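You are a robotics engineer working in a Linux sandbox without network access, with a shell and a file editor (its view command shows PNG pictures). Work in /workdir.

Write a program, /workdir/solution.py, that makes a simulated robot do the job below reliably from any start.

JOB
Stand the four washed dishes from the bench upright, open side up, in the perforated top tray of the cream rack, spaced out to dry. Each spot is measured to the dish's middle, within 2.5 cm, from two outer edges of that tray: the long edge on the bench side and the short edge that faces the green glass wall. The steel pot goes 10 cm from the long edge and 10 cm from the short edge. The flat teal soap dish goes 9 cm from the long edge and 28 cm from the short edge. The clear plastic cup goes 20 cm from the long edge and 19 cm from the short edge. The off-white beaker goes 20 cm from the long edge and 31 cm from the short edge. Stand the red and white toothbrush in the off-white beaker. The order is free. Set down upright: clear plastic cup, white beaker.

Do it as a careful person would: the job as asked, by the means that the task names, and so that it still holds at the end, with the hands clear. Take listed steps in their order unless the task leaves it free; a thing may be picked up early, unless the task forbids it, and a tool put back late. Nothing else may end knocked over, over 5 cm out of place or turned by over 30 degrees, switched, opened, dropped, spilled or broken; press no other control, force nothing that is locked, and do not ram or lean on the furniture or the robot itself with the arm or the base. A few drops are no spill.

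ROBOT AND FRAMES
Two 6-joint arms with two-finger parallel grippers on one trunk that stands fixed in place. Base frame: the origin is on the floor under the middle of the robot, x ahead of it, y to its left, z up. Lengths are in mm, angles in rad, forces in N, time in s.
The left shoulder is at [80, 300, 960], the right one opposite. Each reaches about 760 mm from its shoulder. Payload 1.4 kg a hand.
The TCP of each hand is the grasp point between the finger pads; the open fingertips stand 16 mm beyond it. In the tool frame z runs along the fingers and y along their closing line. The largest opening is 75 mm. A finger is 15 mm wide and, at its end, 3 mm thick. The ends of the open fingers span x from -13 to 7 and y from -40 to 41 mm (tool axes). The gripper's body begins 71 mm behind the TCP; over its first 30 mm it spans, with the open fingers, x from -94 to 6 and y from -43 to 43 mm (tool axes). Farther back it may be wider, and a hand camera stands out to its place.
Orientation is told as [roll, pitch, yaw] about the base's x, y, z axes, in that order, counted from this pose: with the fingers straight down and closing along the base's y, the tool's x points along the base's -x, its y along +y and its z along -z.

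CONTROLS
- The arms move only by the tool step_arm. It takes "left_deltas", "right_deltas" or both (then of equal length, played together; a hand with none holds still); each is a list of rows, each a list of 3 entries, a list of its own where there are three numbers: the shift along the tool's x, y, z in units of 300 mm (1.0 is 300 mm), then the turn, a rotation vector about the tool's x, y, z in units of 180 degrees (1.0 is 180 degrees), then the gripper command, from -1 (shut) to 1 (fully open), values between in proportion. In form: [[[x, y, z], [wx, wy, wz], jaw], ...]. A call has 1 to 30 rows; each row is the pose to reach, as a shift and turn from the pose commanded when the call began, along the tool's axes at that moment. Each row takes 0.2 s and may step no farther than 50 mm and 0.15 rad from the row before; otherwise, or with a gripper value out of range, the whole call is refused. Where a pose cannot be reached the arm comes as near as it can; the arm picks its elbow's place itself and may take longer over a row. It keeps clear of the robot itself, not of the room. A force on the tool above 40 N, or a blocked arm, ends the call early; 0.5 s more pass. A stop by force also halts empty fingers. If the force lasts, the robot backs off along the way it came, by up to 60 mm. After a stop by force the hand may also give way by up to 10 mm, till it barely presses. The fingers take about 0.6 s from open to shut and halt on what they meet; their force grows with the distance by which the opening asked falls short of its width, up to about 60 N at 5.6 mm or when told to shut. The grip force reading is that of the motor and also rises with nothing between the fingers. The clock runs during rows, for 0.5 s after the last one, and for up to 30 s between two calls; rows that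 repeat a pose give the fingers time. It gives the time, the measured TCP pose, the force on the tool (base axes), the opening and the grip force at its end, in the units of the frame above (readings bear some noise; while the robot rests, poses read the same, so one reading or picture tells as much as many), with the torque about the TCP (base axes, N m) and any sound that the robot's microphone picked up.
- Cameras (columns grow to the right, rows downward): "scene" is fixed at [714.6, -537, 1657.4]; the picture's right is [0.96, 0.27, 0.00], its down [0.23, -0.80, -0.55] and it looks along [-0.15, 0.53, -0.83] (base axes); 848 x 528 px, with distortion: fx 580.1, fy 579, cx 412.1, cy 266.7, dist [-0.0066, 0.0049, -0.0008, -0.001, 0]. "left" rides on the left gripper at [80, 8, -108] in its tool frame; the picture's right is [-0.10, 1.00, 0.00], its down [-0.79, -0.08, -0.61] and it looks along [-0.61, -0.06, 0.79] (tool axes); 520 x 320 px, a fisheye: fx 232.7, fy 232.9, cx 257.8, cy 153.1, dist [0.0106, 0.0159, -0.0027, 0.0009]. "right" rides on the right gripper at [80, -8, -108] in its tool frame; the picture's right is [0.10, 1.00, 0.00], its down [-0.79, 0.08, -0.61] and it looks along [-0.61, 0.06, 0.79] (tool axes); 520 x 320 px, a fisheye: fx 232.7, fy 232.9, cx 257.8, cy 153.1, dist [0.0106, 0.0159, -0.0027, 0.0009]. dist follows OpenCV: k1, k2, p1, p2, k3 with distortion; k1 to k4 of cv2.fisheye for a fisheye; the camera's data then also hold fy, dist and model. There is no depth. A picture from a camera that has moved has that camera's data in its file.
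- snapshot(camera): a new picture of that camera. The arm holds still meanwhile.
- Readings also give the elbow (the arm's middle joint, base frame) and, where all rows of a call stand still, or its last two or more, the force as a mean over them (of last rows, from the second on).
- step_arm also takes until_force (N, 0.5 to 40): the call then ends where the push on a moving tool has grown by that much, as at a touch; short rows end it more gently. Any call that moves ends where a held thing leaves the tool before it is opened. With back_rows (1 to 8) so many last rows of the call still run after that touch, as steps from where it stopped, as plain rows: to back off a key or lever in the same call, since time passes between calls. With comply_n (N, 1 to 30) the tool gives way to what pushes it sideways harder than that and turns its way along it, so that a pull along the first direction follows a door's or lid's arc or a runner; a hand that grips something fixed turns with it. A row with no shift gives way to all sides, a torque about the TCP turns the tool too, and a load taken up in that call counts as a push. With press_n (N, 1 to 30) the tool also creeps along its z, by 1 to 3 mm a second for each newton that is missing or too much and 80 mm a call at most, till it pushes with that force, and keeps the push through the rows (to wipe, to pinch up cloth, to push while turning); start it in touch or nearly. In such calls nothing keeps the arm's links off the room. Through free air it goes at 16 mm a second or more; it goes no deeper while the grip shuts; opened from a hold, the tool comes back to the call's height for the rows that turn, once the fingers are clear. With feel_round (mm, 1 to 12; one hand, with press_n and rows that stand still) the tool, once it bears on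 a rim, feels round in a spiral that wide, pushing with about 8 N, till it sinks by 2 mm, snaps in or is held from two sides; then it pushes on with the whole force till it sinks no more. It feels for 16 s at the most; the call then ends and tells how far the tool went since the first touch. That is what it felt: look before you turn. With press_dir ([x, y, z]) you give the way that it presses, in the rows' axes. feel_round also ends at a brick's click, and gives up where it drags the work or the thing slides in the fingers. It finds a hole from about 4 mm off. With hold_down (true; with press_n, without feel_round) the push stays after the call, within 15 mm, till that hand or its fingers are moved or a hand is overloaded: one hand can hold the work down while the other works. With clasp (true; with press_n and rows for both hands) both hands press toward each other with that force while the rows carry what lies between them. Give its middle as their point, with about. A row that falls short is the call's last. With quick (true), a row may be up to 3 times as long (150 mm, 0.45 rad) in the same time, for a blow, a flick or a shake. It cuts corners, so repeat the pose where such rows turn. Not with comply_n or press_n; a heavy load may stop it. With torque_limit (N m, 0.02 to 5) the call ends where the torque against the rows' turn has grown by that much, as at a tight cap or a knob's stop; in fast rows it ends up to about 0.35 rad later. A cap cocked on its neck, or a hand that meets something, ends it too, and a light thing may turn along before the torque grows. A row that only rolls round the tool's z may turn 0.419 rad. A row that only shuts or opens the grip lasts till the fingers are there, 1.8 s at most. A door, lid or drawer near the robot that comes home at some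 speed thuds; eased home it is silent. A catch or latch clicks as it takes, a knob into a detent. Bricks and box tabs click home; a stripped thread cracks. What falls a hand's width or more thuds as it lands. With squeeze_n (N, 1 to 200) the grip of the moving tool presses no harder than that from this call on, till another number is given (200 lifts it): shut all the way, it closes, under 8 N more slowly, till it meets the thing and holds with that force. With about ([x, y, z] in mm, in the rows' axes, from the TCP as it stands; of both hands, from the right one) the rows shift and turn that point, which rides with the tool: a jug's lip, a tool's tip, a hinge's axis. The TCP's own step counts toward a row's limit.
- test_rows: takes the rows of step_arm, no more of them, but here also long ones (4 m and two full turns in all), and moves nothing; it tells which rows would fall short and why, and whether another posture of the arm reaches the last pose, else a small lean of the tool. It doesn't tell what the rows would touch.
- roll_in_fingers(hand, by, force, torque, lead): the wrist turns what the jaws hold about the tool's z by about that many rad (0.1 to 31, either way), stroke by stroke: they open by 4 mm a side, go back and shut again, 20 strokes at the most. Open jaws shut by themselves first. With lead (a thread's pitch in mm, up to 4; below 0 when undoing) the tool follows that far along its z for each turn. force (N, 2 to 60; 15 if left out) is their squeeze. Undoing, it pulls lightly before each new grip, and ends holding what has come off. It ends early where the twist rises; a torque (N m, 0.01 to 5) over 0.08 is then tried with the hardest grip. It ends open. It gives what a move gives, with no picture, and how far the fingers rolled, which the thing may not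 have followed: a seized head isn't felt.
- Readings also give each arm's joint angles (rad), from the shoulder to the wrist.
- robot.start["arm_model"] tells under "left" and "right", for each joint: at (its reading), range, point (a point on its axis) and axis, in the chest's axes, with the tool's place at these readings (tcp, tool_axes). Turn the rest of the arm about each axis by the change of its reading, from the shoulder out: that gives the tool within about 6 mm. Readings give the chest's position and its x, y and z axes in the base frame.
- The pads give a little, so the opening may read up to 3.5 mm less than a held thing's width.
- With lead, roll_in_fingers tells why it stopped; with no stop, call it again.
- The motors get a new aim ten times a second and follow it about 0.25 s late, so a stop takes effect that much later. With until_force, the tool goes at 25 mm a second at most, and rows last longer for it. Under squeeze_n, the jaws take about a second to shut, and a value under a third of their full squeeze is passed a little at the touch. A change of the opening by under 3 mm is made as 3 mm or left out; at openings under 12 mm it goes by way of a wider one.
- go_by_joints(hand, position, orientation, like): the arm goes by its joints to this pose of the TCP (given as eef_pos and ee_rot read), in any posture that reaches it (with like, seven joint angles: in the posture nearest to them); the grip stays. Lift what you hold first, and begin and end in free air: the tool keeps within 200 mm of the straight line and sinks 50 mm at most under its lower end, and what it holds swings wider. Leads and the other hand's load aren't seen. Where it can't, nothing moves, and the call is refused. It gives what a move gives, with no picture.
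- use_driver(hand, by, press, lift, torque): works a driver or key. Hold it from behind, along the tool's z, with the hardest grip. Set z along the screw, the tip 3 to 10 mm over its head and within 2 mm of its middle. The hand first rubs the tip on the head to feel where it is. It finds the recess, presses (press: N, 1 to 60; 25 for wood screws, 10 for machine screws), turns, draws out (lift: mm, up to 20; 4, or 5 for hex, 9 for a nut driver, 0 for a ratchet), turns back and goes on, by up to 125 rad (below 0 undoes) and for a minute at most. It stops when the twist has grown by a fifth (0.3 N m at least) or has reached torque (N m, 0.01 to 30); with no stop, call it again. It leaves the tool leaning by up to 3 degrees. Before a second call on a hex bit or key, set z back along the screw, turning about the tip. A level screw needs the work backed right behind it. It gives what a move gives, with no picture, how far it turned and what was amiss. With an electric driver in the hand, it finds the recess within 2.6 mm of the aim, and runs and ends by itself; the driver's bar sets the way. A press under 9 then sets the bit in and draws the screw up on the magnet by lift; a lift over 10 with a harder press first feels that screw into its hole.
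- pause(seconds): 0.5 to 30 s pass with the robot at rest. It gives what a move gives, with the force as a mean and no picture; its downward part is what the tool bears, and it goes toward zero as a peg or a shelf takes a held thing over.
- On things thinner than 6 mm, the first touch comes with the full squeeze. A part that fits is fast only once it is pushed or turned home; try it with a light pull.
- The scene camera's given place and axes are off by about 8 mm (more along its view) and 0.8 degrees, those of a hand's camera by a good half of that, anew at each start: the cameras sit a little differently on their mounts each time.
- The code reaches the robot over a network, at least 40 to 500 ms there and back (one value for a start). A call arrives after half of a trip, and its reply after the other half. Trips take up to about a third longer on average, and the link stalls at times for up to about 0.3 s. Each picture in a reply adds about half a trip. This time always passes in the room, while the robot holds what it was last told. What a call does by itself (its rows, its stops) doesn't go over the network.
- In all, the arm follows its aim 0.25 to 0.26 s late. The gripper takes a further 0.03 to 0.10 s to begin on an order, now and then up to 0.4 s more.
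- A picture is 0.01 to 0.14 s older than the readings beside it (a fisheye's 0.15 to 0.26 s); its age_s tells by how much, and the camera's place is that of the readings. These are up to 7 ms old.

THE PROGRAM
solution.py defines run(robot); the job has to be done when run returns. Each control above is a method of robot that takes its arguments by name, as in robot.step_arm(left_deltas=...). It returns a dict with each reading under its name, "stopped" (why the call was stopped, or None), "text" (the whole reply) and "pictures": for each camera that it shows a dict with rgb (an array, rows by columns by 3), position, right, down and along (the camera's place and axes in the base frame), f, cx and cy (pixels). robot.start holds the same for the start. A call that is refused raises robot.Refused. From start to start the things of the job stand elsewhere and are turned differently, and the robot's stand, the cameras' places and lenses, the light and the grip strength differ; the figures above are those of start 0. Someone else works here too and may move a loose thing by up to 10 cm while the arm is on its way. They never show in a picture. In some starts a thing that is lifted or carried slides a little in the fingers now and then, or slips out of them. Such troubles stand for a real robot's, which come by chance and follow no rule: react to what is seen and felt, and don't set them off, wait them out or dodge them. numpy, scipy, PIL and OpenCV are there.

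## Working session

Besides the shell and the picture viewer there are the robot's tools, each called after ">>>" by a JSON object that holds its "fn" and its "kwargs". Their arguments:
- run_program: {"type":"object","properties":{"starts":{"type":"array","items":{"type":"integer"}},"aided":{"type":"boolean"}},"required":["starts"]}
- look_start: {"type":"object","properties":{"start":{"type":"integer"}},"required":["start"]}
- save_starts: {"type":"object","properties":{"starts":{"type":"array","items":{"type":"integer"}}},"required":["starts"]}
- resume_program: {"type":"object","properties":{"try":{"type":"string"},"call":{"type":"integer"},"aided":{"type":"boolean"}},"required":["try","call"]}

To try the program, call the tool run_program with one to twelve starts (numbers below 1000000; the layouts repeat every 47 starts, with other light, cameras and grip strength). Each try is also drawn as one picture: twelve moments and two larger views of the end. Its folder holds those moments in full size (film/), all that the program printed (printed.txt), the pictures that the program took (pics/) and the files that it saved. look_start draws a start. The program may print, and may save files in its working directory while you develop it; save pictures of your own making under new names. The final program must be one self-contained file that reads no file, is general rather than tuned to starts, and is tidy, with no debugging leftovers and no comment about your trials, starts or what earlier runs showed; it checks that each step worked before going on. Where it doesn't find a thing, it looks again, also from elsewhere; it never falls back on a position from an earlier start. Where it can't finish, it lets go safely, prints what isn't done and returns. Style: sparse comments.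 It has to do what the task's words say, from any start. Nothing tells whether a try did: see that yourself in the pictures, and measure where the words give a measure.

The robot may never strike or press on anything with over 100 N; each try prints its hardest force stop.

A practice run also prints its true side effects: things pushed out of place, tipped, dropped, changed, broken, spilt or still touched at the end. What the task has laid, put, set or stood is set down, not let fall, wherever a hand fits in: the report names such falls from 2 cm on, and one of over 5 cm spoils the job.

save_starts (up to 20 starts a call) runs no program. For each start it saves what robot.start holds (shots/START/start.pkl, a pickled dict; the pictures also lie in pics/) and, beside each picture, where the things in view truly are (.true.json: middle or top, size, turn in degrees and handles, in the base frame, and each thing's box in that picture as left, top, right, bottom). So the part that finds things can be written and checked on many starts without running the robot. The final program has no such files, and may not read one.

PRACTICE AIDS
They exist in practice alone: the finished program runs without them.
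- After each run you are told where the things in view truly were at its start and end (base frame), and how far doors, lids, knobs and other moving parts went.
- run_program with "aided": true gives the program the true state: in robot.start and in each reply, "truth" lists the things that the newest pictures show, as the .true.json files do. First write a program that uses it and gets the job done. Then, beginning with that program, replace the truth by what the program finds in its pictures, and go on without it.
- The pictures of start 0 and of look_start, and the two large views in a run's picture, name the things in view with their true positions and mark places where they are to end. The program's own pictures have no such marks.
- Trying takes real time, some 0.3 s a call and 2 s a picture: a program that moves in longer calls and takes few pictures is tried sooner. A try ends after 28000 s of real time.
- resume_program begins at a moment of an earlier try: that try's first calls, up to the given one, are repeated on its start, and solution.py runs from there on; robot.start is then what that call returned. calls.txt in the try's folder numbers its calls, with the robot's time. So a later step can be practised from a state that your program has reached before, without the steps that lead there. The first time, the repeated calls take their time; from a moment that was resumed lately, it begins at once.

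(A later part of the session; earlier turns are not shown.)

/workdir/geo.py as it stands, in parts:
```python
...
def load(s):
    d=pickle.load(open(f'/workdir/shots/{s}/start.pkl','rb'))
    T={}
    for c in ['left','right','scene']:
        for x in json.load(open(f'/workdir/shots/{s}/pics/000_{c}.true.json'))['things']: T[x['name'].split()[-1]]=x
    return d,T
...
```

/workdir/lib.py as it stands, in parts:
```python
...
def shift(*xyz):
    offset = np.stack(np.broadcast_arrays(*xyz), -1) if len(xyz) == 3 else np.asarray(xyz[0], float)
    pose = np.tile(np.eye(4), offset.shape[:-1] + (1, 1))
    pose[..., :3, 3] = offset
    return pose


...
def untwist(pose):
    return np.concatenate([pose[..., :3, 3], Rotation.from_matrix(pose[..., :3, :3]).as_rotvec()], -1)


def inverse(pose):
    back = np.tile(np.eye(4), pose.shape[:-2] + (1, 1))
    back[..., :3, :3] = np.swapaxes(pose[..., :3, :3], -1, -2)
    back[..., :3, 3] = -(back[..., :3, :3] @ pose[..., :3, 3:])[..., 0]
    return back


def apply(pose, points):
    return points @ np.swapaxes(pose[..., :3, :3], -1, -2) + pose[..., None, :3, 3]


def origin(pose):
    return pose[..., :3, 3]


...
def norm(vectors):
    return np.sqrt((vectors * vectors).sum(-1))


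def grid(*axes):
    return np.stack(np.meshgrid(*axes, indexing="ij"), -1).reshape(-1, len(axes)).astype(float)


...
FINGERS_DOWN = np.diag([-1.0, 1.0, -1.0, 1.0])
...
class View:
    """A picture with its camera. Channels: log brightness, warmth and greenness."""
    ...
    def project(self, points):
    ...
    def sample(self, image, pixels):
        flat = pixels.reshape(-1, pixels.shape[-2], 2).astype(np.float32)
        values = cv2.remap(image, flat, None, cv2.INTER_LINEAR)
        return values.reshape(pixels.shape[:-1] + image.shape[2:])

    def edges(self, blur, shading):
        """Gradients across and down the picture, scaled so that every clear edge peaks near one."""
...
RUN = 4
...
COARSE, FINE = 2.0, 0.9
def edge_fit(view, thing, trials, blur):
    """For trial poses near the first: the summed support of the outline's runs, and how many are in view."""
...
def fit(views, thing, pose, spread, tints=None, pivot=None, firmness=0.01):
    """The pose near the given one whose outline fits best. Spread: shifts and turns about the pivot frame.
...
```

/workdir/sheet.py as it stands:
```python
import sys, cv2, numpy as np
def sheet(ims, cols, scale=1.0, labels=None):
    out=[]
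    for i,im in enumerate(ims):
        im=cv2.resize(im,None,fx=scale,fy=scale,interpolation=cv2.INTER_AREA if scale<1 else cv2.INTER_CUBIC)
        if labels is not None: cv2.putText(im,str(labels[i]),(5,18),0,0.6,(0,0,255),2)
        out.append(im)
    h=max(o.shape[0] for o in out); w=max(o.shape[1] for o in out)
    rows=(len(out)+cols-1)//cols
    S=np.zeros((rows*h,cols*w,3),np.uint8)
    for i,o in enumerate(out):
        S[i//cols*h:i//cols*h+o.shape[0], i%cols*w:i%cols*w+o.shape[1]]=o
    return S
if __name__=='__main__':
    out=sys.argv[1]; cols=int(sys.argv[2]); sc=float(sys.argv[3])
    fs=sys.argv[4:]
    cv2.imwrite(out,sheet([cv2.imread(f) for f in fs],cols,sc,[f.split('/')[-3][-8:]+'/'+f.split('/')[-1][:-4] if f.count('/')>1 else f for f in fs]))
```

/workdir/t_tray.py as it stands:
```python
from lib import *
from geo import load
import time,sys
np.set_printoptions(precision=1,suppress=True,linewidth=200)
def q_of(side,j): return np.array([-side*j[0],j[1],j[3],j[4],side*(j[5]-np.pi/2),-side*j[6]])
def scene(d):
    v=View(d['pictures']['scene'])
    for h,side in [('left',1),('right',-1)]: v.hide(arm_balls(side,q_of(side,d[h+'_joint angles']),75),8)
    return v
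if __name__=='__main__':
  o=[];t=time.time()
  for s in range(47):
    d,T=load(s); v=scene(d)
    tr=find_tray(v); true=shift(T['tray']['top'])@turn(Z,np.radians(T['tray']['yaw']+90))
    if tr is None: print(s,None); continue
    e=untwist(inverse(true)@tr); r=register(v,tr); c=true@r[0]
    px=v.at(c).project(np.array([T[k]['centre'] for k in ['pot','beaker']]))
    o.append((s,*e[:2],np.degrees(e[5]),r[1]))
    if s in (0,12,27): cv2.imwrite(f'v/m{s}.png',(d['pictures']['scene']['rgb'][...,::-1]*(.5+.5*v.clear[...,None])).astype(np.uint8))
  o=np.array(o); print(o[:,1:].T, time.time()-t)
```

```bash
cd /workdir && cat > t_fing.py <<'EOF'
from t_tray import *
from sheet import sheet
def hand(s,h):
    d,T=load(s)
    tool0=shift(d[h+'_eef_pos']); tool0[:3,:3]=Rotation.from_euler('xyz',d[h+'_ee_rot']).as_matrix(); tool0=tool0@FINGERS_DOWN
    v=View(d['pictures'][h]); v.pose=inverse(tool0)@v.pose
    return v,d['pictures'][h]['rgb'],d[h+'_finger_gap']
if __name__=='__main__':
  ims=[]
  for h in ('left','right'):
    A=[]
    for s in range(67):
        v,rgb,gap=hand(s,h)
        P=grid([5.],np.arange(-75,75,1/6),np.arange(-65,35,1/6)).reshape(900,600,3)
        A.append(v.sample(rgb,v.project(P)))
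        if s in(0,6): ims.append((255*(A[-1]/255.)**.6).astype(np.uint8).transpose(1,0,2)[::-1,:,::-1])
    ims.append((255*(np.median(A,0)/255.)**.6).astype(np.uint8).transpose(1,0,2)[::-1,:,::-1])
  for k,im in enumerate(ims):
    im=im.copy()
    for y in np.arange(-70,71,10):
        for z in range(-60,31,10): cv2.circle(im,(int((y+75)*6),int(599-(z+65)*6)),1 if y and z else 3,(0,0,255),-1)
    ims[k]=im
  cv2.imwrite('v/a.png',sheet([ims[i] for i in (0,3,2,5)],2))
EOF
python3 t_fing.py
```

```text
(no output)
```

View /workdir/v/a.png

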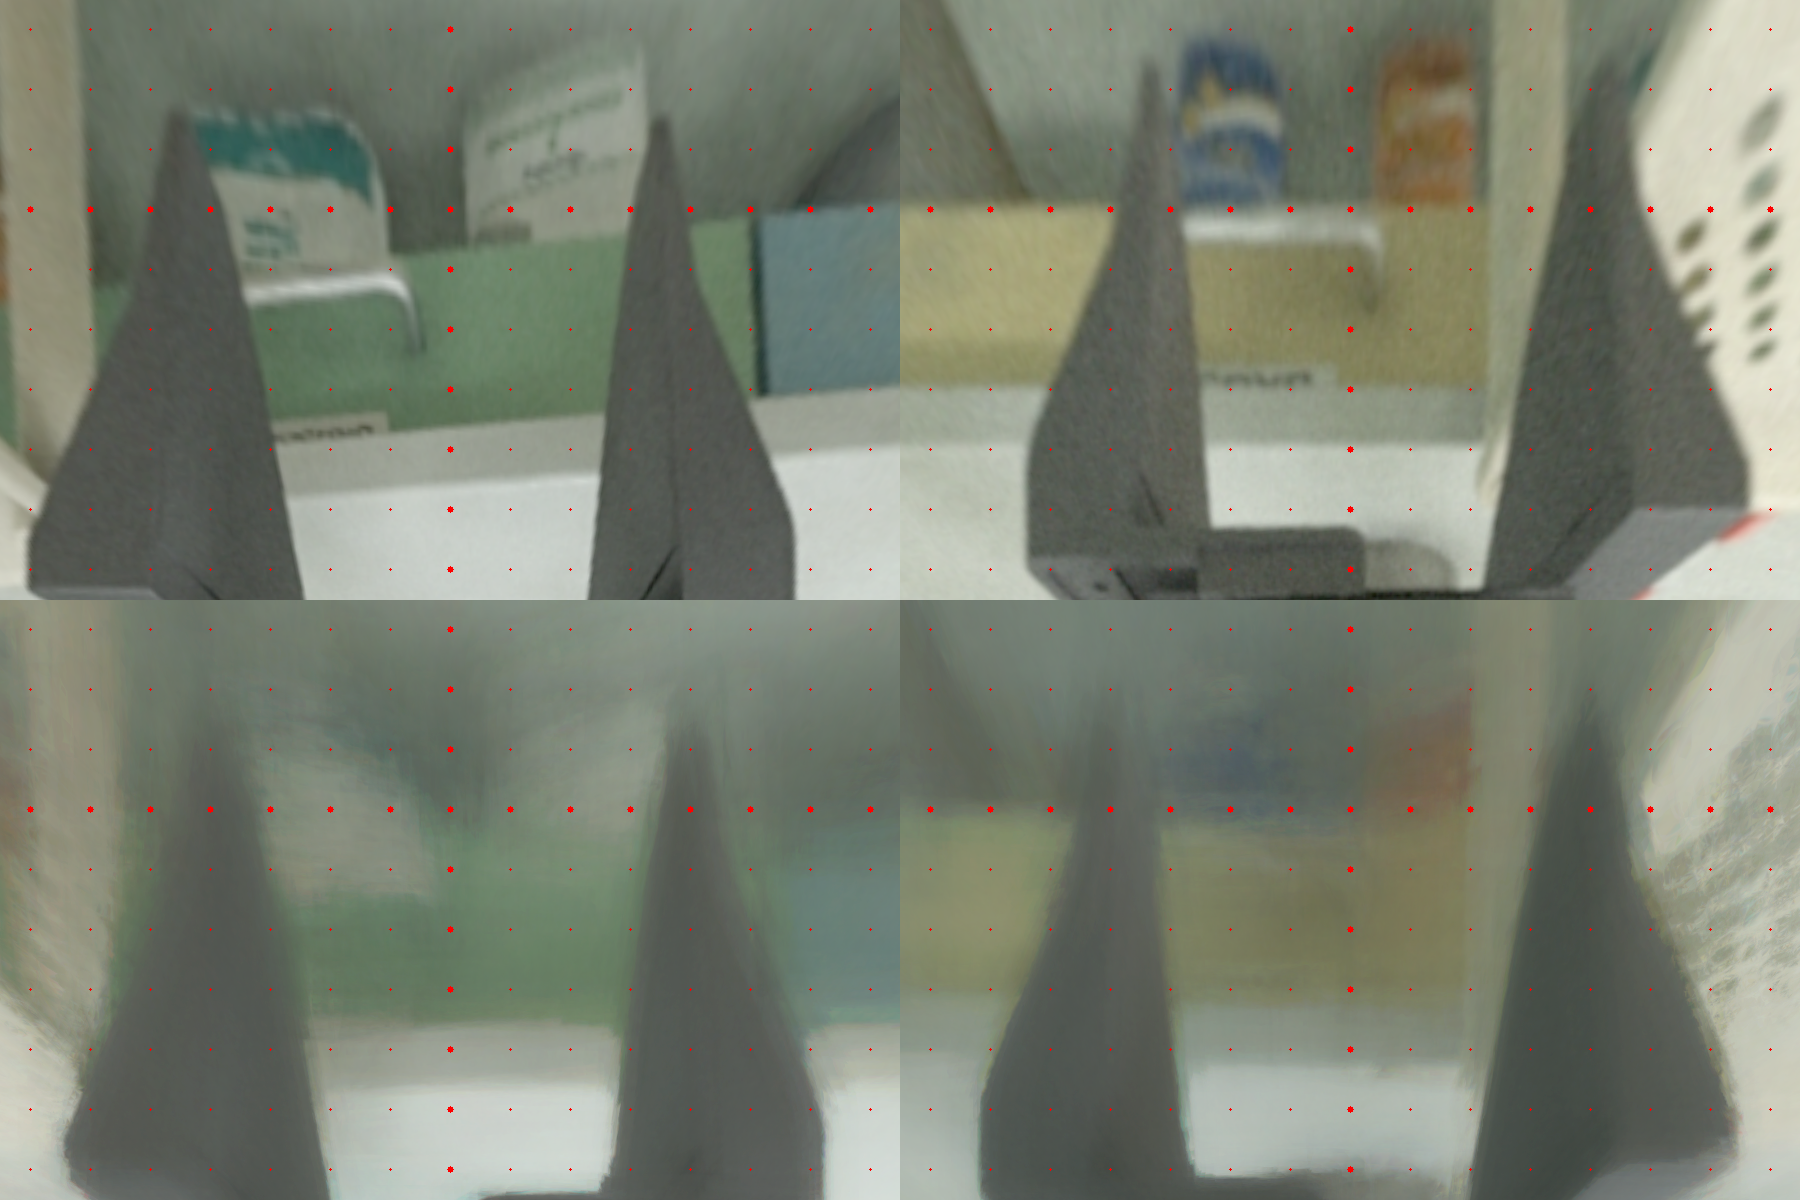

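```bash
cd /workdir && cat > t_fing2.py <<'EOF'
from t_fing import *
import pickle
np.set_printoptions(precision=2)
class F:
    shading=1.0; anchor=np.zeros(3)
    par=np.array([ 0,0, 2.7,6.3,24., 16.5, -10.])
    def outline(self,eye):
        a,b,c,d,e,tip,knee=self.par
        segs=[((-7,a,14),(-30,(a+b)/2,-10)),((-32,(a+b)/2,-12),(-58,b,-38)),((5,c,13),(5,(c+d)/2,2)),((5,(c+d)/2,1),(5,d,-8)),
              ((5,d+(e-d)*(knee+14)/(knee+45),-14),(5,d+(e-d)*(knee+28)/(knee+45),-28)),((5,d+(e-d)*(knee+30)/(knee+45),-30),(5,e,-45)),((-5,.7,tip),(-5,1.8,tip))]
        P=np.array([np.linspace(*s,RUN) for s in segs])+[0,37.5,0]
        P=np.vstack([P,P*[1,-1,1]]); return P,np.gradient(P,axis=1)
f=F()
V=[hand(s,h)[0] for s in range(0,67) for h in('left','right')]
for v in V: v.edges(COARSE,1.0); v.edges(FINE,1.0); v.channels=None
def fitall():
    return [fit([v],f,np.eye(4),(3,3,6,.006,.006,.006),pivot=v.pose,firmness=.005) for v in V]
for it in range(3):
    t=time.time(); R=fitall(); E=np.array([untwist(inverse(v.pose)@r[0]@v.pose) for v,r in zip(V,R)]); Q=np.array([r[1] for r in R])
    T=np.array([origin(r[0]) for r in R])
    print('cam frame mean',E.mean(0),'sd',E.std(0),'tool L',T[::2].mean(0),'R',T[1::2].mean(0),'Q',np.percentile(Q,[0,10,50]),time.time()-t)
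    m=shift(-np.median(T,0)*0)
    def cost(p):
        f.par=p; return -np.mean([edge_fit(v,f,(r[0]@m)[None],FINE)[0][0] for v,r in zip(V[:80],R)])
    r=minimize(cost,f.par,method='Powell',options=dict(maxfev=250,xtol=.05)); f.par=r.x; print(r.x,r.fun)
EOF
python3 t_fing2.py
```

```text
cam frame mean [-0.16  1.7  -6.3   0.   -0.   -0.  ] sd [2.85 2.64 5.38 0.   0.   0.  ] tool L [ 3.04 -0.1  -6.66] R [ 2.72 -0.27 -4.84] Q [0.34 0.37 0.4 ] 13.602319955825806
[-1.69  2.16  2.82  6.68 22.1  16.45 -8.03] -7.648619
cam frame mean [-0.15  1.37 -6.06  0.   -0.   -0.  ] sd [2.86 2.64 5.51 0.   0.   0.  ] tool L [ 2.99 -0.11 -6.74] R [ 2.54 -0.28 -4.32] Q [0.43 0.47 0.51] 13.818849802017212
[-1.57  2.16  2.89  6.68 21.97 16.45 -7.95] -7.9223313
cam frame mean [-0.12  1.18 -5.81  0.   -0.   -0.  ] sd [2.89 2.64 5.59 0.   0.   0.  ] tool L [ 2.93 -0.12 -6.52] R [ 2.45 -0.27 -4.02] Q [0.43 0.47 0.51] 13.526448249816895
[-1.48  2.19  2.89  6.68 21.97 16.36 -7.95] -7.938237
```

```bash
cd /workdir && cat > t_fing2.py <<'EOF'
from t_fing import *
import pickle
np.set_printoptions(precision=2)
class F:
    shading=1.0; anchor=np.zeros(3)
    par=np.array([ 0,0,0,0, 3,7,24.,26., -9,-44.])
    def corners(self):
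        a0,a,b,b2,c,d,e,g,knee,k2=self.par
        return np.array([(-62,b2,-42),(-34,b,-12),(-7,a,16.5),(7,a0,16.5),(7,c,16.5),(7,d,knee),(7,e,k2),(7,g,k2-10)])
    def outline(self,eye):
        c=self.corners()+[0,37.5,0]
        P=c[:-1,None]+np.linspace(.15,.85,RUN)[:,None]*np.diff(c,axis=0)[:,None]
        P=np.vstack([P,P*[1,-1,1]]); return P,np.gradient(P,axis=1)/norm(np.gradient(P,axis=1))[...,None]
f=F()
V=[hand(s,h)[0] for s in range(0,67) for h in('left','right')]
for v in V: v.edges(COARSE,1.0); v.edges(FINE,1.0); v.channels=None
def fitall():
    return [fit([v],f,np.eye(4),(3,3,6,.006,.006,.006),pivot=v.pose,firmness=.005) for v in V]
for it in range(6):
    t=time.time(); R=fitall(); E=np.array([untwist(inverse(v.pose)@r[0]@v.pose) for v,r in zip(V,R)]); Q=np.array([r[1] for r in R])
    T=np.array([origin(r[0]) for r in R])
    print('cam frame mean',E.mean(0),'sd',E.std(0),'tool L',T[::2].mean(0),'R',T[1::2].mean(0),'Q',np.percentile(Q,[0,10,50]),time.time()-t)
    m=shift(-np.mean(T,0)*.5*[1,0,1])
    def cost(p):
        f.par=p; return -np.mean([edge_fit(v,f,(r[0]@m)[None],FINE)[0][0] for v,r in zip(V[:70],R)])
    r=minimize(cost,f.par,method='Powell',options=dict(maxfev=300,xtol=.05)); f.par=r.x; print(r.x,r.fun)
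print(E[[12,13,24,25]])
from sheet import sheet
ims=[]
for i in (0,1,12,13):
    v=V[i]; im=cv2.resize(hand(i//2,['left','right'][i%2])[1][...,::-1],None,fx=2.5,fy=2.5,interpolation=cv2.INTER_CUBIC)
    for u in v.project(apply(R[i][0],f.outline(0)[0].reshape(-1,3))): cv2.circle(im,tuple(((u+.5)*2.5-.5).round().astype(int).tolist()),1,(0,0,255),-1)
    ims.append(im[250:750,220:1080])
cv2.imwrite('v/a.png',sheet(ims,2))
EOF
python3 t_fing2.py
```

```text
cam frame mean [-0.15  2.69 -0.84  0.01 -0.   -0.  ] sd [2.96 2.6  5.67 0.   0.   0.  ] tool L [-0.53 -0.3  -3.18] R [-1.24 -0.07 -0.37] Q [0.21 0.35 0.38] 13.401611804962158
[  0.48   0.17   2.08   4.63   2.46   7.15  21.47  25.07 -10.77 -43.27] -7.8604956
cam frame mean [-0.08  1.5  -0.25  0.   -0.   -0.  ] sd [2.94 2.67 5.75 0.   0.   0.  ] tool L [-0.49 -0.38 -2.26] R [-0.95 -0.04  0.48] Q [0.49 0.54 0.56] 13.208542346954346
[  0.69   0.29   2.07   4.52   2.5    6.93  20.07  23.77 -11.16 -41.68] -8.657159
cam frame mean [-0.1   0.64 -0.3  -0.   -0.   -0.  ] sd [2.92 2.68 5.73 0.   0.   0.  ] tool L [-0.24 -0.36 -2.13] R [-0.7  -0.08  0.63] Q [0.5  0.54 0.57] 13.422066926956177
[  0.71   0.32   2.04   4.37   2.35   7.18  19.26  23.08 -12.29 -40.73] -8.623096
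cam frame mean [-0.1   0.23 -0.47 -0.   -0.   -0.  ] sd [2.89 2.66 5.69 0.   0.   0.  ] tool L [-0.06 -0.33 -2.13] R [-0.49 -0.13  0.5 ] Q [0.49 0.54 0.57] 13.748118162155151
[  0.77   0.3    1.96   4.35   2.31   7.26  19.01  22.8  -12.86 -40.6 ] -8.603653
cam frame mean [-0.11  0.04 -0.63 -0.   -0.   -0.  ] sd [2.88 2.65 5.72 0.   0.   0.  ] tool L [ 0.07 -0.33 -2.23] R [-0.37 -0.14  0.43] Q [0.49 0.53 0.57] 13.49040174484253
[  0.68   0.3    1.97   4.26   2.23   7.35  18.91  22.64 -13.43 -40.49] -8.585454
cam frame mean [-0.1   0.   -0.77 -0.01 -0.   -0.  ] sd [2.87 2.65 5.7  0.   0.   0.  ] tool L [ 0.17 -0.31 -2.38] R [-0.29 -0.15  0.35] Q [0.49 0.53 0.57] 13.431916236877441
[  0.69   0.28   1.92   4.26   2.2    7.34  18.83  22.61 -13.56 -40.47] -8.564139
[[  0.81   3.33   2.22  -0.01  -0.    -0.  ]
 [  2.63  -0.77 -11.69  -0.     0.    -0.  ]
 [  0.71  -3.4   -6.75  -0.01  -0.     0.  ]
 [ -1.72   0.96   4.52  -0.01  -0.     0.  ]]
```

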